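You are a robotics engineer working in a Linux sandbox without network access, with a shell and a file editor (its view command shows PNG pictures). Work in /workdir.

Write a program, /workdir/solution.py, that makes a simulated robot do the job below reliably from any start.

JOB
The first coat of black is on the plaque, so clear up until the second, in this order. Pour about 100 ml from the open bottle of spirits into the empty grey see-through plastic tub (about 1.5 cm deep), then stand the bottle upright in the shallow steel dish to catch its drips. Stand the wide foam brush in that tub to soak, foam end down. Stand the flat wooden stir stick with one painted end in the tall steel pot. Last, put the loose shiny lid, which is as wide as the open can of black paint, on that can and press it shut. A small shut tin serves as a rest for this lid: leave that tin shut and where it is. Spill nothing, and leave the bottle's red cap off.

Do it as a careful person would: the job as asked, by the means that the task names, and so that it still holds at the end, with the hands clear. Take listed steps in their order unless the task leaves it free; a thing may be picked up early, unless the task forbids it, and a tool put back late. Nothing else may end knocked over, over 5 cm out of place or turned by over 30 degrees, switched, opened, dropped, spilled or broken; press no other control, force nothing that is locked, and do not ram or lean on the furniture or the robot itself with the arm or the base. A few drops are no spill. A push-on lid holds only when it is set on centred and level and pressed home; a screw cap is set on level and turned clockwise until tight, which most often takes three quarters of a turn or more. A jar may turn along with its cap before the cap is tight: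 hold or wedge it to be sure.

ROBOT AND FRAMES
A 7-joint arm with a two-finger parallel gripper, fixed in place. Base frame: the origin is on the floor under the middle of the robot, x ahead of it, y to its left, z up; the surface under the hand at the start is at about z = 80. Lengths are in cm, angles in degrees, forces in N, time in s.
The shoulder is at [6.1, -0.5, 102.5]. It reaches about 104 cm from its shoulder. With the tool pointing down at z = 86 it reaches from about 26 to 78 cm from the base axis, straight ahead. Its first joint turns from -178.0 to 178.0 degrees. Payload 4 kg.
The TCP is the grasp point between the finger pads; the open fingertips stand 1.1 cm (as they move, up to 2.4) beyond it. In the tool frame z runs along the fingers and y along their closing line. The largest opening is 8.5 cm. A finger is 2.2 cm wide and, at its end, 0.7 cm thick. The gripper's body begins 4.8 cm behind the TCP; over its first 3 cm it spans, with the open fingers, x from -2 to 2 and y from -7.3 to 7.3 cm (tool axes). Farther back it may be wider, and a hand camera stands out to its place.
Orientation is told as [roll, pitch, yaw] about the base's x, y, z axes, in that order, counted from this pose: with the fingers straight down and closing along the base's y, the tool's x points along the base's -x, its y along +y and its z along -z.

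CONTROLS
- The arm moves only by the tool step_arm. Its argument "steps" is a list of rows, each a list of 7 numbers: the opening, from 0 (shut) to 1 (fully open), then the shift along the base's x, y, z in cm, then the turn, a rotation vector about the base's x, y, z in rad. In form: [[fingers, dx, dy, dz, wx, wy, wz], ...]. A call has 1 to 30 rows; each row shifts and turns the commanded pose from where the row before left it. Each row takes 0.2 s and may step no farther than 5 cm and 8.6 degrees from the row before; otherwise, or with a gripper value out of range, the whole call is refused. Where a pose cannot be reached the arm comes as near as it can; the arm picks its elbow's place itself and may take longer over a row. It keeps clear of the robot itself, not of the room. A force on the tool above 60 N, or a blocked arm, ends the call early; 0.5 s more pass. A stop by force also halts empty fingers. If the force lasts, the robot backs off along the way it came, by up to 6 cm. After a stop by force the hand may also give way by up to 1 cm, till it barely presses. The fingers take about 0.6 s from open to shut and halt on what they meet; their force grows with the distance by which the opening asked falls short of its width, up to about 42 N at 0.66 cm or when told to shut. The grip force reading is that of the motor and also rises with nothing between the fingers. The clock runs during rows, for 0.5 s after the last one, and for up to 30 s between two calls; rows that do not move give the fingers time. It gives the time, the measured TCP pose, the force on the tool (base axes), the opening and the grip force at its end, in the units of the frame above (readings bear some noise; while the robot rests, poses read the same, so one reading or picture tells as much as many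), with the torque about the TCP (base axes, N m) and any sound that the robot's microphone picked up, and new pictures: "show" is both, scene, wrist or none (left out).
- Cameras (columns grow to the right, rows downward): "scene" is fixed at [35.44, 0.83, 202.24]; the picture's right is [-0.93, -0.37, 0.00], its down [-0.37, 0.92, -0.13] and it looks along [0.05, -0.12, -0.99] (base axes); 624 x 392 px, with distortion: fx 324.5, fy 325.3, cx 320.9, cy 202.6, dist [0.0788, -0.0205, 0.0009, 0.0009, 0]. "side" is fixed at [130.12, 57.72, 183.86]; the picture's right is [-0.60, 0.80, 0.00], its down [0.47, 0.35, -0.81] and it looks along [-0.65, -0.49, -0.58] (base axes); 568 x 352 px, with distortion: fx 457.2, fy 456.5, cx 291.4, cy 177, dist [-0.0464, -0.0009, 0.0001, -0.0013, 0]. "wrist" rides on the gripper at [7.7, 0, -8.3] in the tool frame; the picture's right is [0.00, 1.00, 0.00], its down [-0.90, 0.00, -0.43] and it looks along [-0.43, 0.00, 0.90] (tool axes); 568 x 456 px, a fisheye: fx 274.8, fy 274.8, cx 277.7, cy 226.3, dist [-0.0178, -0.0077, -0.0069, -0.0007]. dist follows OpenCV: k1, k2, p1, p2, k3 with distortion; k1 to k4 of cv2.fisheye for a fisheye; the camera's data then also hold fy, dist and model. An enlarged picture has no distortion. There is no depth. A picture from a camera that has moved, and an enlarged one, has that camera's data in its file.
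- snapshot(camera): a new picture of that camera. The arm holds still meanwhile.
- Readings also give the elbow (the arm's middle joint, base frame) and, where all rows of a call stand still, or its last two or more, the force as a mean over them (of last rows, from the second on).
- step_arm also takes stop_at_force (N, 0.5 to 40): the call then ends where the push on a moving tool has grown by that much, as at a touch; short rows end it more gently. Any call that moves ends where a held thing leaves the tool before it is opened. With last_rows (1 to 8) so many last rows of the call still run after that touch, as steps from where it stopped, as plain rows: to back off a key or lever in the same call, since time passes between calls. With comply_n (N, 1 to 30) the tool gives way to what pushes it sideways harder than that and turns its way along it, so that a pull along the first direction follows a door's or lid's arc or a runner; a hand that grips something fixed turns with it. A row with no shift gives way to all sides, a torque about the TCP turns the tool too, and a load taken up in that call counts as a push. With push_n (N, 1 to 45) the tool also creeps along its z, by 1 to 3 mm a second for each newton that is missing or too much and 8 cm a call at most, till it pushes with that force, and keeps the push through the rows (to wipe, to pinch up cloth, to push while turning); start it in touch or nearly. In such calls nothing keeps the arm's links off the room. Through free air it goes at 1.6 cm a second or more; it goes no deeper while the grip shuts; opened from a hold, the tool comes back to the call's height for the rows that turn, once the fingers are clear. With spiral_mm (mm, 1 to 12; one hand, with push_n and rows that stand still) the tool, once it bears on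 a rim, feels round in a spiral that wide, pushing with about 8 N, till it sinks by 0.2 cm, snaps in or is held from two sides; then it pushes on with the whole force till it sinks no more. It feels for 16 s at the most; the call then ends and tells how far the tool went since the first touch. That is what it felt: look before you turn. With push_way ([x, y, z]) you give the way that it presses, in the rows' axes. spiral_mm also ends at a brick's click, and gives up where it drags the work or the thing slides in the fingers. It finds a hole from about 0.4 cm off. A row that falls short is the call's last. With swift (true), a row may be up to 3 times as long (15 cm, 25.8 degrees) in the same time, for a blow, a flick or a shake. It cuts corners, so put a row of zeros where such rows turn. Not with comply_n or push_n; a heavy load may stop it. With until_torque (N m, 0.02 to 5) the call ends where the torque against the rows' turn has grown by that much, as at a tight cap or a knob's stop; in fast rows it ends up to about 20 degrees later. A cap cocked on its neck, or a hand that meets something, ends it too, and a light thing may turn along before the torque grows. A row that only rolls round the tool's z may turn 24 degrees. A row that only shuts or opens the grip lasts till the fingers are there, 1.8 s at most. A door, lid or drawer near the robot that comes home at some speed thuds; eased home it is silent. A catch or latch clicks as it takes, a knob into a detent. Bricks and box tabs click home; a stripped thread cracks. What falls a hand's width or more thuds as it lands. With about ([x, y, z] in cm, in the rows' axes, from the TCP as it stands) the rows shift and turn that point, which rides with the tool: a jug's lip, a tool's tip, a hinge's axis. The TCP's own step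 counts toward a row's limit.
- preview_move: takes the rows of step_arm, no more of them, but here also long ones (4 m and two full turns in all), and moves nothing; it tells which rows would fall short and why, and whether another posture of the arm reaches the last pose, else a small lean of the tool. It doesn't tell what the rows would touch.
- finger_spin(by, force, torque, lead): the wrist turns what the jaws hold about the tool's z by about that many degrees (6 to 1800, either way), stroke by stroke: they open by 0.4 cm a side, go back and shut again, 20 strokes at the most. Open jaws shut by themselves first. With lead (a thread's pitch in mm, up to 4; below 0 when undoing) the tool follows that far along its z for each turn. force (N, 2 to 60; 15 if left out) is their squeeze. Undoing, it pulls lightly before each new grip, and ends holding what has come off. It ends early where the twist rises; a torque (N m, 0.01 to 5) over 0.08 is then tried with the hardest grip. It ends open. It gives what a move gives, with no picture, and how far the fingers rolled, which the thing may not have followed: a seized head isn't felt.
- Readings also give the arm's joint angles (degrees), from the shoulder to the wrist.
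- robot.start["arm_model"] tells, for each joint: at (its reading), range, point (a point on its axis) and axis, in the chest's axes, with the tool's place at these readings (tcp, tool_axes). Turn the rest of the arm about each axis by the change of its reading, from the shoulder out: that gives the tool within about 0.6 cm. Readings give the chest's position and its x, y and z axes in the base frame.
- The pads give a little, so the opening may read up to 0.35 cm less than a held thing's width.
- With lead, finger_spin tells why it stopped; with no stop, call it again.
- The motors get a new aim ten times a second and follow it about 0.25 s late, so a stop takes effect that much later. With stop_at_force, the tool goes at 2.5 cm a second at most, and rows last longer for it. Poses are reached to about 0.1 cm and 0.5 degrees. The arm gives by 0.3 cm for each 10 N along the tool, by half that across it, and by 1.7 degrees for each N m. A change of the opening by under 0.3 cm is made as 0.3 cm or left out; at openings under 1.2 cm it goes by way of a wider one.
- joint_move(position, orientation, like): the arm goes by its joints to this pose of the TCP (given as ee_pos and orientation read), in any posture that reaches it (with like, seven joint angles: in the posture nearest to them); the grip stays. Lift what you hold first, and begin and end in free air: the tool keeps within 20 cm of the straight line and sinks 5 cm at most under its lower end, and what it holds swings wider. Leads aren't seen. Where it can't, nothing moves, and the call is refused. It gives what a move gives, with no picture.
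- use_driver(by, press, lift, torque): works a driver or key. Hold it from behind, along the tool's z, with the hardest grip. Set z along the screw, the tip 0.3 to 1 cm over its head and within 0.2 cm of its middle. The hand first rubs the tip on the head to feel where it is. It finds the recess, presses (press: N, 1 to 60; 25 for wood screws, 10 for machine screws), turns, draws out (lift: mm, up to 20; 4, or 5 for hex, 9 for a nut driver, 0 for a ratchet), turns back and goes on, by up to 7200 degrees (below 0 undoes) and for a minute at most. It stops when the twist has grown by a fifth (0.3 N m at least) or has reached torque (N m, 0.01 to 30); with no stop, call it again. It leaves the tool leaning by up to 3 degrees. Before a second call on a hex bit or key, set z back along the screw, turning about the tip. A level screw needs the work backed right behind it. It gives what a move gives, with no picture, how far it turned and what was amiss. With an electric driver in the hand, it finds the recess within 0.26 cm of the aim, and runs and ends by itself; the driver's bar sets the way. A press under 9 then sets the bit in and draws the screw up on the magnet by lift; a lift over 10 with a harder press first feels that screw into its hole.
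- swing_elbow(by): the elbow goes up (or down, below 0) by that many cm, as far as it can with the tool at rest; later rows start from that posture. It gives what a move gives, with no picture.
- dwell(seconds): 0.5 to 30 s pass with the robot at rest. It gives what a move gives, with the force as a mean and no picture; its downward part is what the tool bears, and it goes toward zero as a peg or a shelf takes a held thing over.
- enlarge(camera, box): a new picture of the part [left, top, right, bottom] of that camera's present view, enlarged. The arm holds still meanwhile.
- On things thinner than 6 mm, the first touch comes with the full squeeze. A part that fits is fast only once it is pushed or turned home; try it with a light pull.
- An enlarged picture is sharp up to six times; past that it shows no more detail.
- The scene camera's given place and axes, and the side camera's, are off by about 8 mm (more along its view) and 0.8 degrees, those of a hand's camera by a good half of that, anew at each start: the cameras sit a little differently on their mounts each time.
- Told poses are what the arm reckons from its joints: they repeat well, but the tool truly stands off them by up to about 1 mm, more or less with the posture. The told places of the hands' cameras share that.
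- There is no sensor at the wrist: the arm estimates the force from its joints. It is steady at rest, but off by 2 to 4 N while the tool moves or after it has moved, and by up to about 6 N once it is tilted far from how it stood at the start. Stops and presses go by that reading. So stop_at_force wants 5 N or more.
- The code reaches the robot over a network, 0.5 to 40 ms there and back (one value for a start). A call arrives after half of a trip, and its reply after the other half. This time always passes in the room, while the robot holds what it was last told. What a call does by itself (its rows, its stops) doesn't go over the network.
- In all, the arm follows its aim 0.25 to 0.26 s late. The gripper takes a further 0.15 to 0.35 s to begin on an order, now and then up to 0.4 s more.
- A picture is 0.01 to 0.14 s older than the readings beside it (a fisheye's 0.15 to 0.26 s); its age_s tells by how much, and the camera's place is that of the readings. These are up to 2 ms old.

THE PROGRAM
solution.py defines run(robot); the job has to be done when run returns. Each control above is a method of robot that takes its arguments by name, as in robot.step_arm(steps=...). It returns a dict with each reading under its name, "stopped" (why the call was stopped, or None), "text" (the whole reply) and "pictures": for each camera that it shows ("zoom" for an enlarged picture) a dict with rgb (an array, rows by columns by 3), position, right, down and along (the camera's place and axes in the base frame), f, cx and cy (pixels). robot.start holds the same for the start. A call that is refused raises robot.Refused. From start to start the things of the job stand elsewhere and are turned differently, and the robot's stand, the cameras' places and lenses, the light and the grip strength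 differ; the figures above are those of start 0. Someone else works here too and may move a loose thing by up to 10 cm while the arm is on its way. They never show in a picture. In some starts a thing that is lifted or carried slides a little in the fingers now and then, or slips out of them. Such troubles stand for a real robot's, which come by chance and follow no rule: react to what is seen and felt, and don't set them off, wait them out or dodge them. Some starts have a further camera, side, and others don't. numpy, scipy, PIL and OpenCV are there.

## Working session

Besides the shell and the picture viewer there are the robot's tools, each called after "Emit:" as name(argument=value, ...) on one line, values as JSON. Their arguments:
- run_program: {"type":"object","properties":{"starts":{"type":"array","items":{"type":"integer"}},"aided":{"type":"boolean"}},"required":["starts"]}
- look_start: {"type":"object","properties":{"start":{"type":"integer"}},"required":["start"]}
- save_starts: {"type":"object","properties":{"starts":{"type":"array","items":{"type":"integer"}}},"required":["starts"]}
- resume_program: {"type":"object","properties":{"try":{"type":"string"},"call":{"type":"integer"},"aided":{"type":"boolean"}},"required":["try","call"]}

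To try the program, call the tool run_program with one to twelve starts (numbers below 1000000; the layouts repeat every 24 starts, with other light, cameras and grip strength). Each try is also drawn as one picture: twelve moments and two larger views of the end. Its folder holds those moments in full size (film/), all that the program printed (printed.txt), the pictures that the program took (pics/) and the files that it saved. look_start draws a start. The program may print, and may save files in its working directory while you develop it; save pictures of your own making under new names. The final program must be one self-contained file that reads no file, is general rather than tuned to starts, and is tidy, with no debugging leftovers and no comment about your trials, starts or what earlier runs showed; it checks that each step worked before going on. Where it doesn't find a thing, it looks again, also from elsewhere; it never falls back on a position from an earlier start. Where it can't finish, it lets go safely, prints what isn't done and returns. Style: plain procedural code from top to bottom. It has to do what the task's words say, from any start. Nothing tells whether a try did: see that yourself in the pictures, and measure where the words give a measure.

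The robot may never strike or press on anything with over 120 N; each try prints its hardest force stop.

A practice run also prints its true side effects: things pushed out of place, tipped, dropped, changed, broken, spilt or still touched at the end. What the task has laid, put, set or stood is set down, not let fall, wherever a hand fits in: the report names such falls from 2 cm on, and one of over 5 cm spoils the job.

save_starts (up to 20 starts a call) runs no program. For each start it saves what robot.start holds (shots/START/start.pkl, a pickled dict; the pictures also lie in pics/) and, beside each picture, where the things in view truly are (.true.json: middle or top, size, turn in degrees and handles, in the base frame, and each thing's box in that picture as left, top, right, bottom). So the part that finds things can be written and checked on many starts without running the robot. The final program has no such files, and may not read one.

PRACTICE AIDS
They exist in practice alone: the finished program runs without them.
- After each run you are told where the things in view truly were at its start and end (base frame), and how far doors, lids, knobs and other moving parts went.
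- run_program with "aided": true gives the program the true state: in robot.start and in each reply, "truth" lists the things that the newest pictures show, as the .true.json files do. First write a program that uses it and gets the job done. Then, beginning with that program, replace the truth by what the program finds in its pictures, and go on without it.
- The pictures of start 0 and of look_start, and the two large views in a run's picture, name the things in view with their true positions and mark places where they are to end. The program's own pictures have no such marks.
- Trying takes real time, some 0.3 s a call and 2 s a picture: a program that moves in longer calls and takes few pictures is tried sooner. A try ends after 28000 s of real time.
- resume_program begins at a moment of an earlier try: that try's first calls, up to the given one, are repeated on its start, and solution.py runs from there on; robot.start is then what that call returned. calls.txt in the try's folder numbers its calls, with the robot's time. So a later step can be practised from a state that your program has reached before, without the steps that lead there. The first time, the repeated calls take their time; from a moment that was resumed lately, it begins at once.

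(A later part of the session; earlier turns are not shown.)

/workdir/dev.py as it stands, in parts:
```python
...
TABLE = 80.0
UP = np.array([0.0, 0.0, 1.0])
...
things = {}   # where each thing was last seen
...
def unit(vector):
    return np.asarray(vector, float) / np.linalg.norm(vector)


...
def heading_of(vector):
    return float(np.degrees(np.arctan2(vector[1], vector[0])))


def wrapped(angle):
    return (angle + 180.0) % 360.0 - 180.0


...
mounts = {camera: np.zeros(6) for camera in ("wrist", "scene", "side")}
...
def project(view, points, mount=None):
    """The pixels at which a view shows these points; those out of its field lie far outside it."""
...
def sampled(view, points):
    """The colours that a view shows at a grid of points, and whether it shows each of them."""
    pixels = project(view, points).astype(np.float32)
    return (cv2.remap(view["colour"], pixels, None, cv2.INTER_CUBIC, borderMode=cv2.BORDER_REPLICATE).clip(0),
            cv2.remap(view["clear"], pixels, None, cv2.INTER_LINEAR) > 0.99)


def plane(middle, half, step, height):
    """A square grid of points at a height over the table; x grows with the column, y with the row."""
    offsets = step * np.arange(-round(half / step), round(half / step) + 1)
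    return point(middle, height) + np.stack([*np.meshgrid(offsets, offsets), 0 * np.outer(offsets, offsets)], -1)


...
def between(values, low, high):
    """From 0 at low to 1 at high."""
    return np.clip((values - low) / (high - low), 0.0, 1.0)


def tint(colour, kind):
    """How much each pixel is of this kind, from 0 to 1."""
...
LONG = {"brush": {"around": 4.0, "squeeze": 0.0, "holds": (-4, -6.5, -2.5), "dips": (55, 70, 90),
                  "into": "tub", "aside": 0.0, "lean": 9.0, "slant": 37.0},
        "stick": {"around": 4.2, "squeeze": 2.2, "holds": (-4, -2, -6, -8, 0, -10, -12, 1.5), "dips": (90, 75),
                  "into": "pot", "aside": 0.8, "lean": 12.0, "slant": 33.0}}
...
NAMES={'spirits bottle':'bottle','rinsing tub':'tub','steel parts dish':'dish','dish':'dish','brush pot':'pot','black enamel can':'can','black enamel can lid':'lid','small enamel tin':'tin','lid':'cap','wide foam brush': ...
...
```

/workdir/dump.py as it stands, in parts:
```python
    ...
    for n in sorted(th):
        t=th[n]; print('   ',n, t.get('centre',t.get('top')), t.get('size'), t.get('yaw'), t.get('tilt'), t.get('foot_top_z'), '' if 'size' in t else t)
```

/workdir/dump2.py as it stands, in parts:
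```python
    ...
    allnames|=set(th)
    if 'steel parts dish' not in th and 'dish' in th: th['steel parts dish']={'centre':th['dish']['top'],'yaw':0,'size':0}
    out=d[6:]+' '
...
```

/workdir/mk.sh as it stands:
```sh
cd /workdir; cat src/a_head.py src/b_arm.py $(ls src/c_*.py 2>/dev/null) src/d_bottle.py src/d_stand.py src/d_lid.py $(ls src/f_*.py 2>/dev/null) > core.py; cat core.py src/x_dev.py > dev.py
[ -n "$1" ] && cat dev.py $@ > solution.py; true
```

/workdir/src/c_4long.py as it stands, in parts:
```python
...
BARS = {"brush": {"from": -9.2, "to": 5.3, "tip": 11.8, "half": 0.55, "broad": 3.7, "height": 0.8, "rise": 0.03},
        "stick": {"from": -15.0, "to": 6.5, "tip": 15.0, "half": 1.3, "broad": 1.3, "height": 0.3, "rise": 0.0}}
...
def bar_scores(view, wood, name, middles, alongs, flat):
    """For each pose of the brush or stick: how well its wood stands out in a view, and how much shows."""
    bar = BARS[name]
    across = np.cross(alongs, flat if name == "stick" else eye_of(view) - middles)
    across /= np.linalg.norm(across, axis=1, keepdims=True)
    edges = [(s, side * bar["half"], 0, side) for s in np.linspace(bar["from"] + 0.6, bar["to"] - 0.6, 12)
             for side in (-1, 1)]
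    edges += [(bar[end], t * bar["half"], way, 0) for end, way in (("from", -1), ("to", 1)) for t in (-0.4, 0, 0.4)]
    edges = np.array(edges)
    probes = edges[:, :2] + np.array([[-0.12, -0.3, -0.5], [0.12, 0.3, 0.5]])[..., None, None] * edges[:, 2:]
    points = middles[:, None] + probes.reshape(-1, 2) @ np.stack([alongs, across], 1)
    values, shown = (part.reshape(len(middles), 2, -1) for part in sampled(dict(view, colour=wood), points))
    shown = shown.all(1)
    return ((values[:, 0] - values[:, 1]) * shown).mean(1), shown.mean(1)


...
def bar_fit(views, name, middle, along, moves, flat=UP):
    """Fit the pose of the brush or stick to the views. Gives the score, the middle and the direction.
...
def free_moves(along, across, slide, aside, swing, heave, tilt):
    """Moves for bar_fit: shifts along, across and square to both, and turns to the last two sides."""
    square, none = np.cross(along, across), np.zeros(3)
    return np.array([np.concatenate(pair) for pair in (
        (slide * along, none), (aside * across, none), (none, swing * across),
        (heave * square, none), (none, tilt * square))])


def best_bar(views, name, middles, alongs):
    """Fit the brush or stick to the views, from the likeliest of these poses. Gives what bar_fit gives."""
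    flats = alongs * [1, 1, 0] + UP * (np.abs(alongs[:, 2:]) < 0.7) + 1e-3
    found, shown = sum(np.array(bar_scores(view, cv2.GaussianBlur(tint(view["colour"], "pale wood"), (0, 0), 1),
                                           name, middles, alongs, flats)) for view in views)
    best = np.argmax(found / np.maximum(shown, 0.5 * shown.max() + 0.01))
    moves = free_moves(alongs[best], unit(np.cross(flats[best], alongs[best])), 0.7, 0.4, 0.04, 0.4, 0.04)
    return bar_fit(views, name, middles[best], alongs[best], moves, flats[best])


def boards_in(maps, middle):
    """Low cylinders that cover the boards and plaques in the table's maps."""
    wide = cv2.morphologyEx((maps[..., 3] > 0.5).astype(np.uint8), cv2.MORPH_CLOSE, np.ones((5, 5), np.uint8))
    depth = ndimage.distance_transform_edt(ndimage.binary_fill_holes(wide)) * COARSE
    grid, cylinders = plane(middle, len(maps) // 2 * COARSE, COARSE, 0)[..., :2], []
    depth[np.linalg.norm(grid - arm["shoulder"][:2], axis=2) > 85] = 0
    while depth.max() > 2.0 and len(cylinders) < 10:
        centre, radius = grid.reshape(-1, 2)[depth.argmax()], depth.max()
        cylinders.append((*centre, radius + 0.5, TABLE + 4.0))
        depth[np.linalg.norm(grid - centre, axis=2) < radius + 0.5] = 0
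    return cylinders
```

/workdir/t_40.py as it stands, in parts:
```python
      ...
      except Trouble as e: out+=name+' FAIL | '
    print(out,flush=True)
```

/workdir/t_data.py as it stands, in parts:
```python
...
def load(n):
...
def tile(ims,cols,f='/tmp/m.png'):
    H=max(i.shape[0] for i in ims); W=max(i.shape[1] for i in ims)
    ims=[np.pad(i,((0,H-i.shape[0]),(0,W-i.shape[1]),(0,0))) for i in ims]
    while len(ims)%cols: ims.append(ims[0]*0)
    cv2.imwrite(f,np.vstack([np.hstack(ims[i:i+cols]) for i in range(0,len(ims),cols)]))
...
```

Emit:
run_program(starts=[48,51,52,53,54,55,56,67], aided=true)

```text
start 48: the program ran to its end; ended at 544 s after 460 calls; force stops 0; side effects: none; picture: runs/028_start48/film.png
truly, at the start (base frame, cm): spirits bottle middle [59.1, 28.1, 92.1], turned -37.0 degrees; rinsing tub middle [55.2, 4.0, 84.7], turned 128.0 degrees; dish top [30.5, 14.7, 80.4], turned -19.0 degrees; wide foam brush middle [61.3, -28.2, 80.8], turned -114.0 degrees; stir stick middle [46.0, -2.0, 80.2], turned -90.0 degrees; brush pot middle [27.5, -49.2, 85.2], turned -129.0 degrees; black enamel can middle [80.4, -13.8, 85.4], turned -111.0 degrees; steel parts dish middle [30.5, 14.7, 82.0], turned -19.0 degrees; black enamel can lid middle [38.0, -25.0, 87.9], turned -90.0 degrees; lid middle [50.0, 30.0, 81.1], turned -90.0 degrees; small enamel tin middle [38.0, -25.0, 83.5], turned -90.0 degrees
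truly, at the end (base frame, cm): spirits bottle middle [59.1, 28.1, 92.1], turned -37.0 degrees; rinsing tub middle [55.2, 4.0, 84.7], turned 128.0 degrees; dish top [30.5, 14.7, 80.4], turned -19.0 degrees; wide foam brush middle [55.4, 12.9, 86.5], turned -84.0 degrees; stir stick middle [31.9, -51.2, 93.1], turned 155.0 degrees; brush pot middle [27.5, -49.2, 85.2], turned -129.0 degrees; black enamel can middle [80.4, -13.8, 85.4], turned -111.0 degrees
truly, parts that move: turntable tray turns from 0 (shut) to 360 (open) degrees: -0 at the start, -0 to -0 on the way, -0 at the end; middle table drawer slides from 0 (shut) to 320 (open) mm: 0 at the start, 0 to 0 on the way, 0 at the end

start 51: the program ran to its end; ended at 614 s after 481 calls; force stops 0; side effects: stir stick on the floor; picture: runs/028_start51/film.png
truly, at the start (base frame, cm): spirits bottle middle [67.9, -15.7, 92.1], turned -141.0 degrees; rinsing tub middle [61.2, -27.3, 84.7], turned 145.0 degrees; dish top [49.8, 3.4, 80.4], turned -31.0 degrees; wide foam brush middle [42.7, -41.5, 80.8], turned 4.0 degrees; stir stick middle [52.3, -19.8, 80.2], turned -135.0 degrees; brush pot middle [7.8, -33.9, 85.2], turned -28.0 degrees; black enamel can middle [63.3, -55.6, 85.4], turned -50.0 degrees; black enamel can lid middle [30.4, -30.4, 87.9], turned -135.0 degrees; small enamel tin middle [30.4, -30.4, 83.5], turned -135.0 degrees
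truly, at the end (base frame, cm): spirits bottle middle [67.9, -15.7, 92.1], turned -141.0 degrees; rinsing tub middle [61.3, -27.3, 84.7], turned 145.0 degrees; dish top [49.8, 3.4, 80.4], turned -31.0 degrees; wide foam brush middle [67.4, -23.6, 91.7], turned -146.0 degrees; stir stick middle [-25.3, -20.6, 0.2], turned -167.0 degrees; brush pot middle [7.8, -33.9, 85.2], turned -28.0 degrees; black enamel can middle [63.3, -55.6, 85.4], turned -50.0 degrees
truly, parts that move: turntable tray turns from 0 (shut) to 360 (open) degrees: -0 at the start, -0 to -0 on the way, -0 at the end

start 52: the program ran to its end; ended at 395 s after 294 calls; force stops 0; side effects: foam brush was dropped, not set down; picture: runs/028_start52/film.png
truly, at the start (base frame, cm): spirits bottle middle [77.7, -8.4, 92.1], turned 46.0 degrees; rinsing tub middle [60.3, -27.4, 84.7], turned 48.0 degrees; dish top [52.5, 12.8, 80.4], turned 60.0 degrees; wide foam brush middle [42.3, -36.1, 80.8], turned 22.0 degrees; stir stick middle [53.7, -10.6, 80.2], turned -136.0 degrees; brush pot middle [1.3, -39.6, 85.2], turned -170.0 degrees; black enamel can middle [58.7, -48.1, 85.4], turned -13.0 degrees; black enamel can lid middle [26.9, -26.9, 87.9], turned -135.0 degrees; small enamel tin middle [26.9, -26.9, 83.5], turned -135.0 degrees; wide foam brush head middle [50.1, -33.0, 81.1]
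truly, at the end (base frame, cm): spirits bottle middle [77.7, -8.4, 92.1], turned 46.0 degrees; rinsing tub middle [60.3, -27.4, 84.7], turned 48.0 degrees; dish top [52.5, 12.8, 80.4], turned 60.0 degrees; wide foam brush middle [58.4, -34.6, 80.8], turned 151.0 degrees; stir stick middle [-2.5, -42.6, 93.1], turned 38.0 degrees; brush pot middle [1.3, -39.6, 85.2], turned -170.0 degrees; black enamel can middle [58.7, -48.1, 85.4], turned -13.0 degrees; black enamel can lid middle [26.9, -26.9, 87.9], turned -135.0 degrees
truly, parts that move: turntable tray turns from 0 (shut) to 360 (open) degrees: -0 at the start, -0 to -0 on the way, -0 at the end

start 53: the program ran to its end; ended at 394 s after 303 calls; force stops 0; side effects: none; picture: runs/028_start53/film.png
truly, at the start (base frame, cm): spirits bottle middle [60.5, -26.8, 92.1], turned 147.0 degrees; rinsing tub middle [50.1, -35.1, 84.7], turned -95.0 degrees; dish top [53.0, 14.2, 80.4], turned -121.0 degrees; wide foam brush middle [25.0, -44.6, 80.8], turned -166.0 degrees; stir stick middle [45.3, -19.8, 80.2], turned -135.0 degrees; brush pot middle [4.6, -49.1, 85.2], turned -72.0 degrees; black enamel can middle [57.4, -63.3, 85.4], turned 53.0 degrees; black enamel can lid middle [23.3, -30.4, 87.9], turned -135.0 degrees; small enamel tin middle [23.3, -30.4, 83.5], turned -135.0 degrees; wide foam brush head middle [16.9, -46.6, 81.1]
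truly, at the end (base frame, cm): spirits bottle middle [60.5, -26.8, 92.1], turned 147.0 degrees; rinsing tub middle [50.1, -35.1, 84.7], turned -95.0 degrees; dish top [53.0, 14.2, 80.4], turned -121.0 degrees; wide foam brush middle [44.3, -41.5, 80.8], turned 175.0 degrees; stir stick middle [0.0, -50.6, 93.2], turned 17.0 degrees; brush pot middle [4.6, -49.1, 85.2], turned -72.0 degrees; black enamel can middle [57.4, -63.3, 85.4], turned 53.0 degrees; black enamel can lid middle [23.3, -30.4, 87.9], turned -135.0 degrees; small enamel tin middle [23.3, -30.4, 83.5], turned -135.0 degrees
truly, parts that move: turntable tray turns from 0 (shut) to 360 (open) degrees: -0 at the start, -0 to -0 on the way, -0 at the end

start 54: the program ran to its end; ended at 449 s after 356 calls; force stops 0; side effects: foam brush was dropped, not set down; picture: runs/028_start54/film.png
truly, at the start (base frame, cm): spirits bottle middle [57.6, -25.4, 92.1], turned 134.0 degrees; rinsing tub middle [46.9, -31.3, 84.7], turned -20.0 degrees; dish top [57.6, 2.8, 80.4], turned 49.0 degrees; wide foam brush middle [23.0, -53.4, 80.8], turned 29.0 degrees; stir stick middle [33.1, -32.0, 80.2], turned 140.0 degrees; brush pot middle [5.2, -43.4, 85.2], turned 22.0 degrees; black enamel can middle [59.7, -63.6, 85.4], turned -64.0 degrees; steel parts dish middle [57.6, 2.8, 82.0], turned 49.0 degrees; black enamel can lid middle [19.8, -33.9, 87.9], turned -135.0 degrees; lid middle [67.2, -3.5, 81.1], turned -135.0 degrees; small enamel tin middle [19.8, -33.9, 83.5], turned -135.0 degrees
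truly, at the end (base frame, cm): spirits bottle middle [57.6, -25.4, 92.1], turned 134.0 degrees; rinsing tub middle [46.5, -31.4, 84.7], turned -24.0 degrees; dish top [57.6, 2.8, 80.4], turned 49.0 degrees; wide foam brush middle [47.7, -41.3, 80.8], turned -159.0 degrees; stir stick middle [0.7, -45.2, 93.1], turned 22.0 degrees; brush pot middle [5.2, -43.4, 85.2], turned 22.0 degrees; black enamel can middle [59.7, -63.6, 85.4], turned -64.0 degrees; black enamel can lid middle [19.8, -33.9, 87.9], turned -135.0 degrees; small enamel tin middle [19.8, -33.9, 83.5], turned -135.0 degrees
truly, parts that move: turntable tray turns from 0 (shut) to 360 (open) degrees: -0 at the start, -0 to -0 on the way, -0 at the end

start 55: the program ran to its end; ended at 436 s after 314 calls; force stops 0; side effects: none; picture: runs/028_start55/film.png
truly, at the start (base frame, cm): spirits bottle middle [64.8, -13.0, 92.1], turned 39.0 degrees; rinsing tub middle [56.9, -26.6, 84.7], turned -76.0 degrees; dish top [47.7, 6.4, 80.4], turned 97.0 degrees; wide foam brush middle [20.7, -53.0, 80.8], turned -168.0 degrees; stir stick middle [41.2, -25.7, 80.2], turned -134.0 degrees; brush pot middle [4.7, -31.5, 85.2], turned -72.0 degrees; black enamel can middle [49.4, -53.8, 85.4], turned -121.0 degrees; black enamel can lid middle [23.3, -30.4, 87.9], turned -135.0 degrees; steel parts dish middle [47.7, 6.4, 82.0], turned 97.0 degrees; small enamel tin middle [23.3, -30.4, 83.5], turned -135.0 degrees
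truly, at the end (base frame, cm): spirits bottle middle [64.8, -13.0, 92.1], turned 39.0 degrees; rinsing tub middle [57.0, -26.6, 84.7], turned -76.0 degrees; dish top [47.7, 6.4, 80.4], turned 97.0 degrees; wide foam brush middle [52.9, -23.1, 80.8], turned -128.0 degrees; stir stick middle [0.5, -34.0, 93.1], turned 30.0 degrees; brush pot middle [4.6, -31.5, 85.2], turned -73.0 degrees; black enamel can middle [49.4, -53.8, 85.4], turned -121.0 degrees; black enamel can lid middle [23.4, -30.4, 87.9], turned -135.0 degrees; small enamel tin middle [23.4, -30.4, 83.5], turned -135.0 degrees
truly, parts that move: turntable tray turns from 0 (shut) to 360 (open) degrees: 0 at the start, 0 to 0 on the way, 0 at the end

start 56: the program ran to its end; ended at 335 s after 259 calls; force stops 0; side effects: none; picture: runs/028_start56/film.png
truly, at the start (base frame, cm): spirits bottle middle [69.0, -12.0, 92.1], turned -135.0 degrees; rinsing tub middle [58.3, -25.1, 84.7], turned 16.0 degrees; dish top [49.6, 12.7, 80.4], turned -158.0 degrees; wide foam brush middle [36.8, -40.6, 80.8], turned -163.0 degrees; stir stick middle [48.8, -16.3, 80.2], turned -135.0 degrees; brush pot middle [9.3, -33.9, 85.2], turned -19.0 degrees; black enamel can middle [71.8, -51.4, 85.4], turned 1.0 degrees; black enamel can lid middle [26.9, -26.9, 87.9], turned -135.0 degrees; small enamel tin middle [26.9, -26.9, 83.5], turned -135.0 degrees; wide foam brush head middle [28.8, -43.1, 81.1]
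truly, at the end (base frame, cm): spirits bottle middle [69.0, -12.0, 92.1], turned -135.0 degrees; rinsing tub middle [58.3, -25.1, 84.7], turned 16.0 degrees; dish top [49.6, 12.7, 80.4], turned -158.0 degrees; wide foam brush middle [59.8, -25.6, 90.2], turned -152.0 degrees; stir stick middle [20.0, -25.3, 80.2], turned 71.0 degrees; brush pot middle [9.3, -33.9, 85.2], turned -19.0 degrees; black enamel can middle [71.8, -51.4, 85.4], turned 1.0 degrees; black enamel can lid middle [26.9, -26.9, 87.9], turned -135.0 degrees
truly, parts that move: turntable tray turns from 0 (shut) to 360 (open) degrees: -0 at the start, -0 to -0 on the way, -0 at the end

start 67: the program ran to its end; ended at 601 s after 476 calls; force stops 0; side effects: stir stick on the floor; foam brush was dropped, not set down; stir stick was dropped, not set down; picture: runs/028_start67/film.png
truly, at the start (base frame, cm): spirits bottle middle [62.2, -21.8, 92.1], turned -142.0 degrees; rinsing tub middle [44.1, -33.6, 84.7], turned 14.0 degrees; dish top [52.8, 4.6, 80.4], turned -110.0 degrees; wide foam brush middle [22.3, -47.6, 80.8], turned -81.0 degrees; stir stick middle [45.3, -19.8, 80.2], turned -135.0 degrees; brush pot middle [1.5, -43.1, 85.2], turned 149.0 degrees; black enamel can middle [64.2, -57.4, 85.4], turned -160.0 degrees; steel parts dish middle [52.8, 4.6, 82.0], turned -110.0 degrees; black enamel can lid middle [23.3, -30.4, 87.9], turned -135.0 degrees
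truly, at the end (base frame, cm): spirits bottle middle [62.2, -21.8, 92.1], turned -142.0 degrees; rinsing tub middle [44.1, -33.6, 84.7], turned 14.0 degrees; dish top [52.8, 4.6, 80.4], turned -110.0 degrees; wide foam brush middle [45.0, -43.4, 80.9], turned -135.0 degrees; brush pot middle [1.5, -43.1, 85.2], turned 149.0 degrees; black enamel can middle [64.2, -57.4, 85.4], turned -160.0 degrees
truly, parts that move: turntable tray turns from 0 (shut) to 360 (open) degrees: -0 at the start, -0 to -0 on the way, -0 at the end; left table drawer slides from 0 (shut) to 320 (open) mm: 0 at the start, 0 to 0 on the way, 0 at the end
```

```bash
cd /workdir && for d in runs/028*; do echo "== $d"; sed "s/array//g; s/'name': '[a-z ]*', //; s/'size': \[[^]]*\], //; s/'box': \[[^]]*\]//; s/'foot_top_z'/z/; s/'centre': //; s/  */ /g" $d/out.txt | grep -v "^in hand\|^lowered" | cut -c1-125; done
```

```text
== runs/028_start48
drop0.93 brush [{[61.6, -1.2, 80.8], 'yaw': -121.0, 'tilt': 2, z: [79.9, 81.8]}] [55.22 4.07]
stands brush 0.1 [55.48 0.46 89.82] [-0.08 0.57 -0.82] tip [-0.67 3.1 0.15]
drop0.86 brush [{[55.4, 12.9, 86.5], 'yaw': -84.0, 'tilt': 43, z: [79.7, 93.3]}] [55.2 4.07]
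stands brush 0.18 [56. 9.18 91.59] [-0.15 -0.4 -0.9 ] tip [-1. 0.38 0.93]
the brush is not to be seen
the brush is not to be seen
stands brush 0.1 [56.09 8.93 91.87] [-0.14 -0.42 -0.89] tip [-0.81 -0.13 1.32]
the brush is not to be seen
stands brush 0.19 [56.3 11.01 92.9 ] [-0.13 -0.24 -0.96] tip [-0.42 4.11 1.55]
the brush is not to be seen
drop0.97 stick [{[31.9, -51.2, 93.1], 'yaw': 155.0, 'tilt': 57, z: [80.4, 105.9]}] [ 27.5 -49.19]
stands stick 0.51 [ 31.79 -51.19 93.18] [-0.5 0.23 -0.84] tip [-3.15 1.48 0.63]
stands stick 0.52 [ 31.8 -51.2 93.17] [-0.5 0.23 -0.84] tip [-3.14 1.49 0.63]
stood stick [{[31.9, -51.2, 93.1], 'yaw': 155.0, 'tilt': 57, z: [80.4, 105.9]}] [ 27.5 -49.19]
== runs/028_start51
drop0.94 brush [{[67.4, -23.6, 91.7], 'yaw': -146.0, 'tilt': 70, z: [84.3, 99.0]}] [ 61.31 -27.33]
stands brush 0.48 [ 65.27 -24.42 93.22] [-0.11 -0.25 -0.96] tip [ 2.7 -0. 1.86]
stands brush 0.48 [ 65.2 -24.44 93.29] [-0.1 -0.24 -0.97] tip [2.75 0.04 1.89]
stood brush [{[67.4, -23.6, 91.7], 'yaw': -146.0, 'tilt': 70, z: [84.3, 99.0]}] [ 61.31 -27.33]
drop0.97 stick [{[-25.3, -20.6, 0.2], 'yaw': -167.0, 'tilt': 180, z: [0.0, 0.4]}] [ 7.92 -33.97]
stands stick 0.04 [ 5.61 -33.72 95.01] [ 0.1 0.16 -0.98] tip [-0.82 2.64 0.28]
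the stick is not to be seen
the stick is not to be seen
the stick is not to be seen
stands stick 0.01 [ 4.84 -37.05 94.81] [ 0.03 0.27 -0.96] tip [-2.63 0.93 0.37]
the stick is not to be seen
stands stick 0.01 [ 4.89 -36.91 94.97] [ 0.01 0.27 -0.96] tip [-2.86 1.05 0.53]
the stick is not to be seen
== runs/028_start52
drop0.65 brush [{[58.4, -34.6, 80.8], 'yaw': 151.0, 'tilt': 2, z: [80.0, 81.7]}] [ 60.44 -27.39]
stands brush 0.08 [ 61.56 -26.71 91.35] [-0.29 -0.18 -0.94] tip [-2.25 -1.41 0.23]
no clear way to take the brush
no clear way to take the brush
no clear way to take the brush
no clear way to take the brush
no clear way to take the brush
drop0.78 stick [{[14.7, -45.1, 80.2], 'yaw': 21.0, 'tilt': 180, z: [80.0, 80.4]}] [ 1.4 -39.71]
stands stick 0.06 [ 5.72 -41.71 94.93] [-0.21 0.27 -0.94] tip [1.2 2.05 0.83]
drop0.69 stick [{[9.9, -48.3, 80.2], 'yaw': 22.0, 'tilt': 180, z: [80.0, 80.4]}] [ 1.41 -39.68]
stands stick 0.06 [ 3.34 -42.23 94.06] [-0.2 0.36 -0.91] tip [-1.08 2.88 0.41]
stands stick 0.57 [ -2.28 -42.59 93.57] [ 0.43 0.33 -0.84] tip [2.8 1.97 0.94]
stood stick [{[-2.5, -42.6, 93.1], 'yaw': 38.0, 'tilt': 123, z: [80.4, 105.9]}] [ 1.36 -39.67]
== runs/028_start53
drop0.84 brush [{[44.3, -41.5, 80.8], 'yaw': 175.0, 'tilt': 2, z: [80.0, 81.7]}] [ 50.13 -35.1 ]
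stands brush 0.1 [ 55.67 -32.48 92.8 ] [-0.19 -0.24 -0.95] tip [ 3.25 -0.18 1.57]
no clear way to take the brush
no clear way to take the brush
no clear way to take the brush
no clear way to take the brush
no clear way to take the brush
drop0.82 stick [{[15.4, -50.5, 80.2], 'yaw': 27.0, 'tilt': 0, z: [80.0, 80.4]}] [ 4.64 -49.1 ]
stands stick 0.18 [ 9.64 -50.48 95.49] [-0.11 -0.18 -0.98] tip [ 3.33 -4.03 0.82]
drop0.65 stick [{[27.6, -51.5, 80.2], 'yaw': 12.0, 'tilt': 0, z: [80.0, 80.4]}] [ 4.54 -49.24]
stands stick 0.06 [ 7.65 -50.49 95.54] [-0.07 0.09 -0.99] tip [2.1 0.14 0.64]
stands stick 0.76 [ 0.03 -50.53 93.29] [ 0.51 0.16 -0.84] tip [3.09 1.07 0.67]
stood stick [{[0.0, -50.6, 93.2], 'yaw': 17.0, 'tilt': 58, z: [80.4, 105.9]}] [ 4.67 -49.15]
== runs/028_start54
drop0.82 brush [{[53.7, -39.6, 81.0], 'yaw': -160.0, 'tilt': 4, z: [79.8, 82.1]}] [ 46.85 -31.23]
stands brush 0.05 [ 45.7 -33.58 91.04] [ 0.24 0.37 -0.9 ] tip [1.68 2.07 0.47]
drop0.92 brush [{[45.6, -39.6, 80.9], 'yaw': -147.0, 'tilt': 1, z: [80.2, 81.7]}] [ 46.82 -31.28]
stands brush 0.04 [ 45.7 -33.65 91.11] [ 0.24 0.38 -0.89] tip [1.71 2.1 0.56]
no clear way to take the brush
no clear way to take the brush
no clear way to take the brush
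no clear way to take the brush
drop0.64 stick [{[20.3, -51.4, 80.2], 'yaw': 44.0, 'tilt': 0, z: [80.0, 80.4]}] [ 5.31 -43.39]
stands stick 0.06 [ 9.08 -46.1 94.28] [-0.28 0.33 -0.9 ] tip [-0.48 2.27 0.78]
drop0.74 stick [{[13.7, -56.8, 80.2], 'yaw': 24.0, 'tilt': 0, z: [80.0, 80.4]}] [ 5.28 -43.51]
stands stick 0.06 [ 7.87 -46.99 94.85] [-0.06 0.36 -0.93] tip [1.77 1.94 0.89]
stands stick 0.74 [ 0.65 -45.18 93.12] [ 0.5 0.2 -0.84] tip [2.91 1.27 0.5 ]
stood stick [{[0.7, -45.2, 93.1], 'yaw': 22.0, 'tilt': 57, z: [80.4, 105.9]}] [ 5.28 -43.44]
== runs/028_start55
drop0.61 brush [{[47.2, -37.0, 80.8], 'yaw': -160.0, 'tilt': 2, z: [80.0, 81.7]}] [ 56.99 -26.62]
stands brush 0.07 [ 60.99 -27.03 90.4 ] [-0.53 -0.06 -0.85] tip [-2.26 -1.09 0.43]
drop0.76 brush [{[52.9, -23.1, 80.8], 'yaw': -128.0, 'tilt': 2, z: [80.0, 81.7]}] [ 57.04 -26.58]
stands brush 0.07 [ 61.08 -27.12 90.31] [-0.53 -0.07 -0.85] tip [-2.19 -1.4 0.33]
no clear way to take the brush
no clear way to take the brush
no clear way to take the brush
no clear way to take the brush
drop0.77 stick [{[12.7, -40.4, 80.2], 'yaw': 1.0, 'tilt': 0, z: [80.0, 80.4]}] [ 4.8 -31.55]
stands stick 0.06 [ 6.7 -35.14 94. ] [-0.03 0.4 -0.92] tip [1.51 2.37 0.25]
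a move ended early (stopped in row 11: the held thing left the tool; the commanded pose is now the measured one)
stands stick 0.6 [ 0.24 -34.04 93. ] [ 0.46 0.28 -0.84] tip [2.4 1.67 0.36]
stood stick [{[0.5, -34.0, 93.1], 'yaw': 30.0, 'tilt': 123, z: [80.4, 105.9]}] [ 4.76 -31.54]
== runs/028_start56
drop0.92 brush [{[59.8, -25.6, 90.2], 'yaw': -152.0, 'tilt': 2, z: [89.3, 91.2]}] [ 58.45 -25.09]
stands brush 0.45 [ 58.58 -26.16 91.41] [ 0.2 -0.07 -0.98] tip [ 2.53 -1.9 -0.12]
stands brush 0.45 [ 58.65 -26.14 91.34] [ 0.2 -0.08 -0.98] tip [ 2.55 -1.95 -0.19]
stood brush [{[59.8, -25.6, 90.2], 'yaw': -152.0, 'tilt': 2, z: [89.3, 91.2]}] [ 58.45 -25.09]
drop0.81 stick [{[11.8, -23.2, 80.2], 'yaw': 27.0, 'tilt': 0, z: [80.0, 80.4]}] [ 9.38 -33.96]
stands stick 0.04 [ 9.11 -32.45 95.01] [-0.14 -0.02 -0.99] tip [-2.37 1.23 0.16]
drop0.91 stick [{[20.0, -25.3, 80.2], 'yaw': 71.0, 'tilt': 0, z: [80.0, 80.4]}] [ 9.38 -33.94]
stands stick 0.07 [ 13.18 -36.91 94.87] [-0.2 0.15 -0.97] tip [ 0.86 -0.67 0.34]
no clear way to take the stick
no clear way to take the stick
no clear way to take the stick
no clear way to take the stick
== runs/028_start67
a move ended early (stopped in row 6: the held thing left the tool; the commanded pose is now the measured one)
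drop0.69 brush [{[45.0, -43.4, 80.9], 'yaw': -135.0, 'tilt': 3, z: [79.9, 81.9]}] [ 44.03 -33.58]
stands brush 0.08 [ 47.7 -31.18 89.57] [-0.59 -0.09 -0.8 ] tip [-3.26 1.33 0.08]
no clear way to take the brush
no clear way to take the brush
no clear way to take the brush
no clear way to take the brush
drop0.65 stick [{[13.2, -23.4, 80.2], 'yaw': 22.0, 'tilt': 0, z: [80.0, 80.4]}] [ 1.41 -43.08]
stands stick 0.03 [ 5.11 -38.76 93.18] [-0.29 -0.44 -0.85] tip [-0.69 -2.32 0.46]
drop0.71 stick [{[-27.9, -31.9, 0.2], 'yaw': -125.0, 'tilt': 180, z: [0.0, 0.4]}] [ 1.38 -43.01]
stands stick 0.03 [ 5.51 -46.07 93.61] [-0.29 0.37 -0.88] tip [-0.21 2.51 0.38]
the stick is not to be seen
the stick is not to be seen
stands stick 0.02 [ -0.31 -43.64 95.39] [-0.05 0.1 -0.99] tip [-2.4 0.93 0.48]
the stick is not to be seen
stands stick 0.02 [ -0.35 -43.63 95.62] [-0.05 0.09 -0.99] tip [-2.41 0.83 0.71]
the stick is not to be seen
```

```bash
cd /workdir && cat > t_41.py <<'EOF'
from t_data import *
import glob
def cases(pat='runs/028*/data.pkl'):
    for f in sorted(glob.glob(pat)):
        for i,d in enumerate(pickle.load(open(f,'rb'))):
            for v in d['views']: v['colour']=np.asarray(v['rgb'],np.float32)/v['white']
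            d['id']=f.split('start')[1][:2]+'.'+str(i); d['t']=[v for k,v in d['truth'].items() if NAMES.get(k)==d['name']]
            things.clear(); things.update(d['things']); mounts.update(d['mounts'])
            yield d
def cropv(v,P,half,size=210):
    u,w=project(v,np.array(P,float)); h=half*v['f']/np.linalg.norm(np.array(P)-v['position'])
    M=np.array([[size/2/h,0,size/2-u*size/2/h],[0,size/2/h,size/2-w*size/2/h]])
    return cv2.warpAffine(np.asarray(v['rgb'])[:,:,::-1].copy(),M,(size,size),flags=cv2.INTER_CUBIC)
if __name__=='__main__':
    ims=[]
    for d in cases():
        if d['id'] in ('48.1','51.0','56.0','53.0','55.1'):
            ims+=[cropv(v,d['t'][0]['centre'],20) for v in d['views'][:4]+d['views'][6:8]]
    tile(ims,6)
EOF
python t_41.py
```

```text
(no output)
```

View /tmp/m.png

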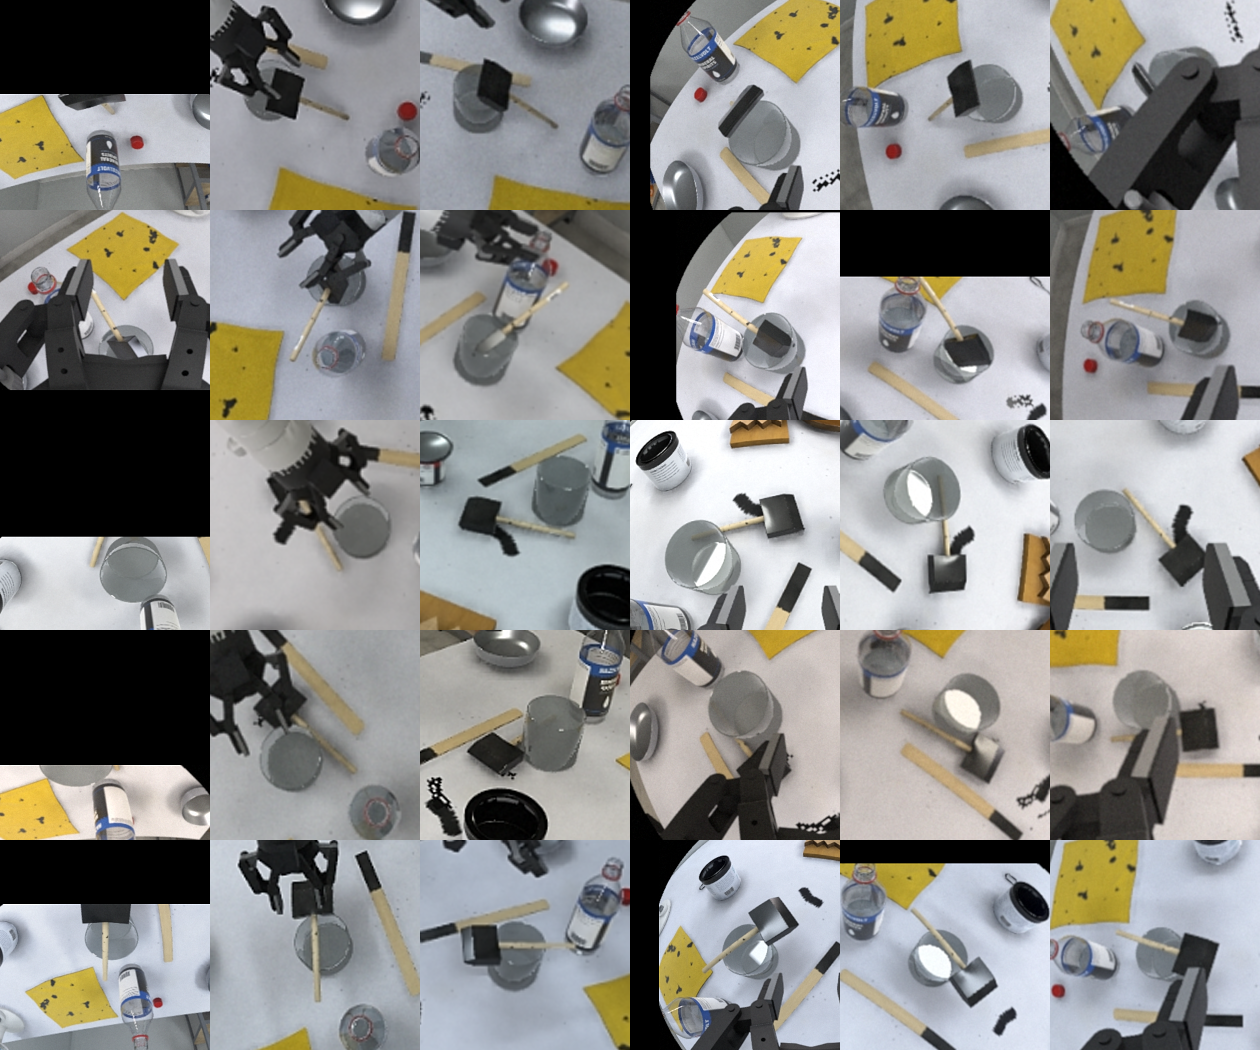

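```bash
cd /workdir && python - <<'EOF'
p='src/c_4long.py'; s=open(p).read()
i=s.index('def best_bar'); j=s.index('def boards_in')
s=s[:i]+'''def bar_anyhow(views, name, near):
    """Fit the brush or stick in any pose near a place, from where the views agree on wood. Gives what bar_fit gives."""
    bar, grid = BARS[name], np.vstack([plane(near, 25, 0.5, height) for height in np.arange(0.5, 27, 0.5)])
    woods = [dict(view, colour=tint(view["colour"], "pale wood")) for view in views]
    found, shown = sum(np.array([values * seen, seen]) for values, seen in (sampled(view, grid) for view in woods))
    agreed = found / (shown + 0.7)
    spots = grid[(agreed > 0.45) & (shown > 1)]
    ends = np.random.default_rng(0).choice(spots, (2, 200000)) if len(spots) else np.zeros((2, 0, 3))
    lengths = np.linalg.norm(ends[1] - ends[0], axis=1) / (bar["to"] - bar["from"])
    ends = ends[:, (lengths > 0.55) & (lengths < 1.05)]
    if not ends.size:
        return 0.0, None, None
    cells = (np.linspace(*ends, 12) - grid[0, 0]).T[::-1] / 0.5
    filled = ndimage.map_coordinates(agreed.reshape(-1, grid.shape[1], grid.shape[1]), cells, order=0)
    ends = ends[:, np.argsort(-np.minimum(filled, 0.6).sum(1))[:3000]]
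    ends = np.concatenate([ends, ends[::-1]], 1)
    alongs = (ends[1] - ends[0]) / np.linalg.norm(ends[1] - ends[0], axis=1, keepdims=True)
    middles = ends[0] - bar["from"] * alongs
    found, shown = sum(np.array(bar_scores(view, view["colour"], name, middles, alongs, UP)) for view in woods)
    tips = middles[:, None] + alongs[:, None] * np.linspace(bar["to"] + 1, bar["tip"] - 1, 4)[:, None]
    dark = np.mean([between(sampled(view, tips)[0].max(2), 0.7, 0.35).mean(1) for view in views], 0)
    best = np.argmax(found / (shown + 1) * (0.5 + dark) * (tips[:, -1, 2] > TABLE - 1))
    moves = free_moves(alongs[best], unit(np.cross(UP, alongs[best] + 1e-6)), 1.0, 0.3, 0.04, 0.4, 0.05)
    return bar_fit(views, name, middles[best], alongs[best], moves)


'''+s[j:]
open(p,'w').write(s)
EOF
sh mk.sh; cat > t_42.py <<'EOF'
from t_41 import *
for d in cases(sys.argv[1] if len(sys.argv)>1 else 'runs/028*/data.pkl'):
    if not d['t']: continue
    t=d['t'][0]; c=np.array(t['centre']); out=f"{d['id']} {d['name']} z{c[2]-80:.1f} "
    near=things[LONG[d['name']]['into']]
    for V in (d['views'][:3],d['views'][1:4],[d['views'][1],d['views'][3]],d['views'][4:]):
        t0=time.time(); s,m,a=bar_anyhow(V,d['name'],near)
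        out+='| none ' if m is None else f"| {s:.2f} e{np.linalg.norm(m-c):.1f} y{wrapped(heading_of(a)-t['yaw']):.0f} "
    print(out,f'{time.time()-t0:.1f}s',flush=True)
EOF
python t_42.py
```

```text
48.0 brush z0.8 | 0.78 e0.1 y0 | 0.78 e0.2 y0 | 0.82 e0.4 y0 | 0.58 e0.1 y0  2.5s
48.1 brush z6.5 | 0.47 e1.2 y-2 | 0.40 e12.8 y-2 | 0.40 e10.9 y10 | 0.36 e19.3 y-6  2.1s
48.2 stick z13.1 | 0.32 e0.4 y-3 | 0.57 e0.2 y-4 | 0.66 e0.2 y-2 | 0.57 e0.2 y-1  2.4s
48.3 stick z13.1 | 0.52 e0.1 y-1 | 0.56 e0.1 y-0 | 0.23 e8.3 y-62 | 0.57 e0.2 y-1  2.1s
51.0 brush z11.7 | 0.67 e4.2 y-1 | 0.58 e4.0 y-1 | 0.77 e0.8 y-0 | 0.59 e0.2 y-1  2.6s
51.1 brush z11.7 | 0.63 e0.3 y-0 | 0.73 e0.4 y1 | 0.78 e0.6 y4 | 0.59 e0.2 y-1  2.3s
51.2 stick z-79.8 | 0.27 e103.4 y22 | 0.16 e109.2 y36 | 0.26 e118.8 y-137 | 0.16 e107.9 y48  2.4s
52.0 brush z0.8 | 0.78 e0.5 y1 | 0.82 e0.6 y1 | 0.85 e0.5 y-0 | 0.39 e23.1 y73  2.1s
52.1 stick z0.2 | 0.77 e0.1 y-0 | 0.76 e0.3 y-0 | 0.81 e0.4 y-0 | 0.73 e0.3 y-0  2.0s
52.2 stick z0.2 | 0.70 e0.2 y-0 | 0.79 e0.2 y0 | 0.84 e0.7 y0 | 0.72 e0.2 y0  2.2s
52.3 stick z13.1 | 0.63 e0.6 y-2 | 0.71 e8.9 y178 | 0.51 e3.2 y-32 | 0.66 e0.5 y-1  2.1s
53.0 brush z0.8 | 0.38 e20.4 y49 | 0.45 e21.5 y50 | 0.45 e20.3 y50 | 0.65 e0.2 y-0  2.3s
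53.1 stick z0.2 | 0.63 e0.3 y-0 | 0.70 e0.1 y0 | 0.28 e23.1 y-63 | 0.43 e3.8 y1  2.1s
53.2 stick z0.2 | 0.60 e0.3 y-0 | 0.70 e0.1 y-0 | 0.81 e0.8 y-0 | 0.64 e0.2 y-0  2.0s
53.3 stick z13.2 | 0.72 e0.3 y0 | 0.69 e0.3 y2 | 0.50 e32.5 y-84 | 0.69 e8.6 y180  2.1s
54.0 brush z1.0 | 0.75 e0.1 y1 | 0.36 e15.8 y123 | 0.66 e0.3 y0 | 0.36 e15.9 y121  2.2s
54.1 brush z0.9 | 0.38 e14.9 y120 | 0.39 e15.9 y119 | 0.37 e29.9 y-157 | 0.40 e15.7 y-71  2.3s
54.2 stick z0.2 | 0.82 e0.3 y0 | 0.84 e0.2 y0 | 0.63 e10.6 y-0 | 0.72 e0.3 y0  1.9s
54.3 stick z0.2 | 0.69 e0.2 y0 | 0.76 e0.1 y1 | 0.76 e2.0 y2 | 0.66 e0.2 y1  2.2s
54.4 stick z13.1 | 0.73 e0.0 y-0 | 0.66 e0.3 y-1 | 0.70 e0.3 y-1 | 0.71 e0.1 y-0  1.7s
55.0 brush z0.8 | 0.78 e0.2 y0 | 0.74 e0.1 y0 | 0.76 e0.3 y0 | 0.68 e0.2 y0  2.1s
55.1 brush z0.8 | 0.36 e12.7 y-9 | 0.34 e13.0 y-12 | 0.38 e7.3 y-3 | 0.40 e12.7 y-7  2.1s
55.2 stick z0.2 | 0.74 e0.2 y0 | 0.75 e0.2 y0 | 0.84 e8.2 y-179 | 0.66 e0.3 y0  1.4s
55.3 stick z13.1 | 0.60 e0.1 y0 | 0.58 e0.8 y0 | 0.57 e13.2 y-18 | 0.46 e0.6 y-1  2.1s
56.0 brush z10.2 | 0.84 e0.3 y0 | 0.78 e0.3 y1 | 0.81 e0.2 y2 | 0.68 e0.2 y0  2.2s
56.1 brush z10.2 | 0.67 e0.5 y0 | 0.80 e0.3 y1 | 0.77 e1.7 y-3 | 0.67 e0.2 y0  2.9s
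56.2 stick z0.2 | 0.72 e0.2 y0 | 0.53 e0.2 y1 | 0.24 e39.1 y22 | 0.64 e0.6 y0  2.5s
56.3 stick z0.2 | 0.43 e1.3 y-1 | 0.47 e30.2 y-18 | 0.56 e30.2 y-18 | 0.56 e0.8 y-0  2.6s
67.0 brush z0.9 | 0.80 e0.3 y0 | 0.57 e2.8 y-0 | 0.61 e2.8 y-1 | 0.63 e0.2 y-0  2.4s
67.1 stick z0.2 | 0.74 e0.3 y0 | 0.71 e0.4 y0 | 0.82 e0.4 y0 | 0.63 e0.3 y0  2.1s
67.2 stick z-79.8 | 0.23 e112.7 y74 | 0.22 e107.1 y83 | 0.33 e105.6 y100 | 0.19 e104.9 y165  2.4s/workdir/dev.py:847: RuntimeWarning: invalid value encountered in divide
  across /= np.linalg.norm(across, axis=1, keepdims=True)
```

```bash
cd /workdir && python - <<'EOF'
p='src/c_4long.py'; s=open(p).read()
s=s.replace('''    shown = shown.all(1)
    return ((values[:, 0] - values[:, 1]) * shown).mean(1), shown.mean(1)
''','''    steps, shown = values[:, 0] - values[:, 1], shown.all(1)
    lopsided = np.abs(steps[:, 0:24:2] - steps[:, 1:24:2]) * shown[:, 0:24:2] * shown[:, 1:24:2]
    return (steps * shown).mean(1) - lopsided.sum(1) / 50, shown.mean(1)
''')
s=s.replace("    across /= np.linalg.norm(across, axis=1, keepdims=True)\n","    across /= np.linalg.norm(across, axis=1, keepdims=True) + 1e-9\n")
s=s.replace("(tips[:, -1, 2] > TABLE - 1))","(tips[:, -1, 2] > TABLE - 1) * (alongs[:, 2] < 0.75))")
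s=s.replace('''    spots = grid[(agreed > 0.45) & (shown > 1)]
''','''    agreed = (found / (shown + 0.7)).reshape(-1, grid.shape[1], grid.shape[1])
    agreed -= ndimage.grey_opening(agreed, (1, *[int(4 * bar["half"]) + 2] * 2))
    spots = grid[(agreed.reshape(shown.shape) > 0.4) & (shown > 1)]
''').replace("    agreed = found / (shown + 0.7)\n","").replace("agreed.reshape(-1, grid.shape[1], grid.shape[1]), cells","agreed, cells")
open(p,'w').write(s)
p='t_42.py'; s=open(p).read()
s=s.replace("(d['views'][:3],d['views'][1:4],[d['views'][1],d['views'][3]],d['views'][4:])","(d['views'][:3],d['views'][:4],[d['views'][k] for k in (0,1,3)],d['views'])")
s=s.replace("print(out,f'{time.time()-t0:.1f}s',flush=True)","print(out,flush=True)")
open(p,'w').write(s)
EOF
sh mk.sh; python t_42.py 'runs/028_start5[1-4]/data.pkl' > /tmp/a.txt & python t_42.py 'runs/028_start[456][5678]/data.pkl' > /tmp/b.txt; wait; cat /tmp/a.txt /tmp/b.txt; cat t_14.py | head -30
```

```text
51.0 brush z11.7 | 0.73 e0.4 y-0 | 0.71 e0.5 y-0 | 0.74 e0.6 y-0 | 0.62 e0.2 y-0 
51.1 brush z11.7 | 0.61 e0.3 y-0 | 0.65 e0.4 y-0 | 0.67 e0.5 y-1 | 0.59 e0.2 y-1 
51.2 stick z-79.8 | 0.21 e107.9 y56 | 0.13 e109.3 y37 | 0.15 e110.9 y38 | 0.11 e107.9 y56 
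52.0 brush z0.8 | 0.77 e0.6 y1 | 0.81 e0.3 y1 | 0.83 e0.2 y0 | 0.65 e0.3 y1 
52.1 stick z0.2 | 0.76 e0.2 y-0 | 0.77 e0.1 y-0 | 0.80 e0.2 y-0 | 0.73 e0.2 y-0 
52.2 stick z0.2 | 0.69 e0.2 y0 | 0.77 e0.1 y0 | 0.81 e0.4 y0 | 0.74 e0.2 y0 
52.3 stick z13.1 | 0.60 e0.7 y-2 | 0.71 e0.7 y-2 | 0.42 e13.1 y-34 | 0.67 e0.6 y-1 
53.0 brush z0.8 | 0.57 e6.5 y-4 | 0.63 e0.2 y-0 | 0.45 e22.7 y61 | 0.63 e0.2 y-0 
53.1 stick z0.2 | 0.62 e0.2 y0 | 0.72 e0.2 y0 | 0.85 e0.3 y0 | 0.64 e0.2 y0 
53.2 stick z0.2 | 0.59 e0.2 y0 | 0.67 e0.2 y-0 | 0.79 e1.2 y-0 | 0.61 e0.1 y-0 
53.3 stick z13.2 | 0.69 e0.3 y0 | 0.73 e0.1 y1 | 0.82 e0.1 y0 | 0.69 e0.1 y1 
54.0 brush z1.0 | 0.73 e0.2 y0 | 0.71 e0.1 y1 | 0.71 e0.2 y1 | 0.58 e0.1 y1 
54.1 brush z0.9 | 0.56 e0.2 y0 | 0.69 e0.3 y-0 | 0.41 e26.6 y10 | 0.52 e0.2 y0 
54.2 stick z0.2 | 0.81 e0.2 y0 | 0.85 e0.2 y0 | 0.89 e0.3 y0 | 0.78 e0.2 y0 
54.3 stick z0.2 | 0.68 e0.2 y-0 | 0.76 e0.2 y1 | 0.79 e0.8 y1 | 0.67 e0.1 y1 
54.4 stick z13.1 | 0.71 e0.1 y-0 | 0.70 e0.1 y-1 | 0.73 e0.1 y-1 | 0.69 e0.1 y-1 
48.0 brush z0.8 | 0.76 e0.2 y0 | 0.79 e0.2 y0 | 0.83 e0.2 y0 | 0.66 e0.2 y0 
48.1 brush z6.5 | 0.45 e1.1 y-2 | 0.34 e1.9 y-0 | 0.38 e0.7 y-0 | 0.38 e0.4 y0 
48.2 stick z13.1 | 0.31 e0.3 y-3 | 0.53 e0.2 y-3 | 0.62 e0.3 y-3 | 0.53 e0.2 y-1 
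48.3 stick z13.1 | 0.50 e0.1 y-0 | 0.59 e0.1 y0 | 0.68 e0.1 y0 | 0.57 e0.1 y-0 
55.0 brush z0.8 | 0.76 e0.2 y0 | 0.75 e0.1 y0 | 0.75 e0.2 y1 | 0.70 e0.2 y0 
55.1 brush z0.8 | 0.50 e25.1 y-2 | 0.51 e25.3 y-2 | 0.51 e25.7 y-2 | 0.39 e0.2 y0 
55.2 stick z0.2 | 0.72 e0.1 y0 | 0.74 e0.2 y0 | 0.79 e0.3 y0 | 0.67 e0.2 y0 
55.3 stick z13.1 | 0.53 e0.2 y2 | 0.57 e0.2 y1 | 0.65 e8.6 y-179 | 0.51 e0.2 y0 
56.0 brush z10.2 | 0.82 e0.3 y0 | 0.79 e0.4 y1 | 0.81 e0.5 y0 | 0.72 e0.3 y0 
56.1 brush z10.2 | 0.64 e0.5 y0 | 0.72 e0.3 y1 | 0.71 e0.5 y-1 | 0.67 e0.3 y1 
56.2 stick z0.2 | 0.70 e0.2 y0 | 0.64 e0.3 y0 | 0.71 e0.3 y0 | 0.61 e0.2 y0 
56.3 stick z0.2 | 0.51 e0.4 y0 | 0.51 e0.2 y0 | 0.48 e30.5 y161 | 0.53 e0.5 y0 
67.0 brush z0.9 | 0.79 e0.2 y0 | 0.72 e0.1 y-0 | 0.72 e0.1 y-0 | 0.67 e0.2 y-0 
67.1 stick z0.2 | 0.72 e0.2 y0 | 0.77 e0.2 y0 | 0.83 e0.2 y0 | 0.71 e0.2 y0 
67.2 stick z-79.8 | 0.18 e106.0 y79 | 0.20 e111.8 y33 | 0.15 e111.2 y64 | 0.08 e101.5 y-26 
from t_data import *
from multiprocessing import Pool
CAL={r[0]:r[1] for r in pickle.load(open('cal2.pkl','rb'))}
def job(n):
    cv2.setNumThreads(1)
    M,P,T=load(n); A=views_of(M)
    V=[v for v in A if (v['camera']=='wrist' and v['tag'][:2] in('su','st') and v['tag']!='stick_above') or (v['camera']=='scene' and v['tag']=='survey4')]
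    for k in mounts: mounts[k]=CAL[n][k].copy()
    F={k:P[k] for k in CIRCLES if k!='turntable'}
    F=calibrate([s for v in V for k in F for s in [sighting(v,k,F[k],.7)] if s and s['score']>.1],F); things.update(F)
    out=f'{n} '; t0=time.time()
    for k in BARS:
        sc,m,a=bar_search(V,k,np.array([25,-10]),80); t=level(T[k]['yaw']); u=np.cross(UP,t)
        d=lambda m,a:f"({(m-point(P[k],0))@t:5.2f} {(m-point(P[k],0))@u:5.2f} {wrapped(heading_of(a)-T[k]['yaw']):4.1f} z{m[2]-80:.1f})"
        out+=f"{k} {sc:.2f} "
        sc,m,a=bar_fit([masked(v,standing_parts()) for v in V],k,m,a,lying_moves(k,a,.6)); out+=f"{sc:.2f}{d(m,a)} "
        W=[v for v in A if v['tag']==k+'_above']
        if W: sc,m,a=bar_fit(W,k,m,a,lying_moves(k,a,.6)[:3]); out+=f"{sc:.2f}{d(m,a)} "
        # false alarm level
        things['x']=0; V2=[masked(v,[point(P[k],.5)+np.array([[s*t+w*u for s in(-16,16) for w in(-2,2)]])[0]]) for v in V]; out+=f"fa {bar_search(V2,k,np.array([25,-10]),80)[0]:.2f}| "
    return out+f' {time.time()-t0:.0f}s'
if __name__=='__main__':
    for o in Pool(2).imap(job,list(DATA)): print(o,flush=True)
```

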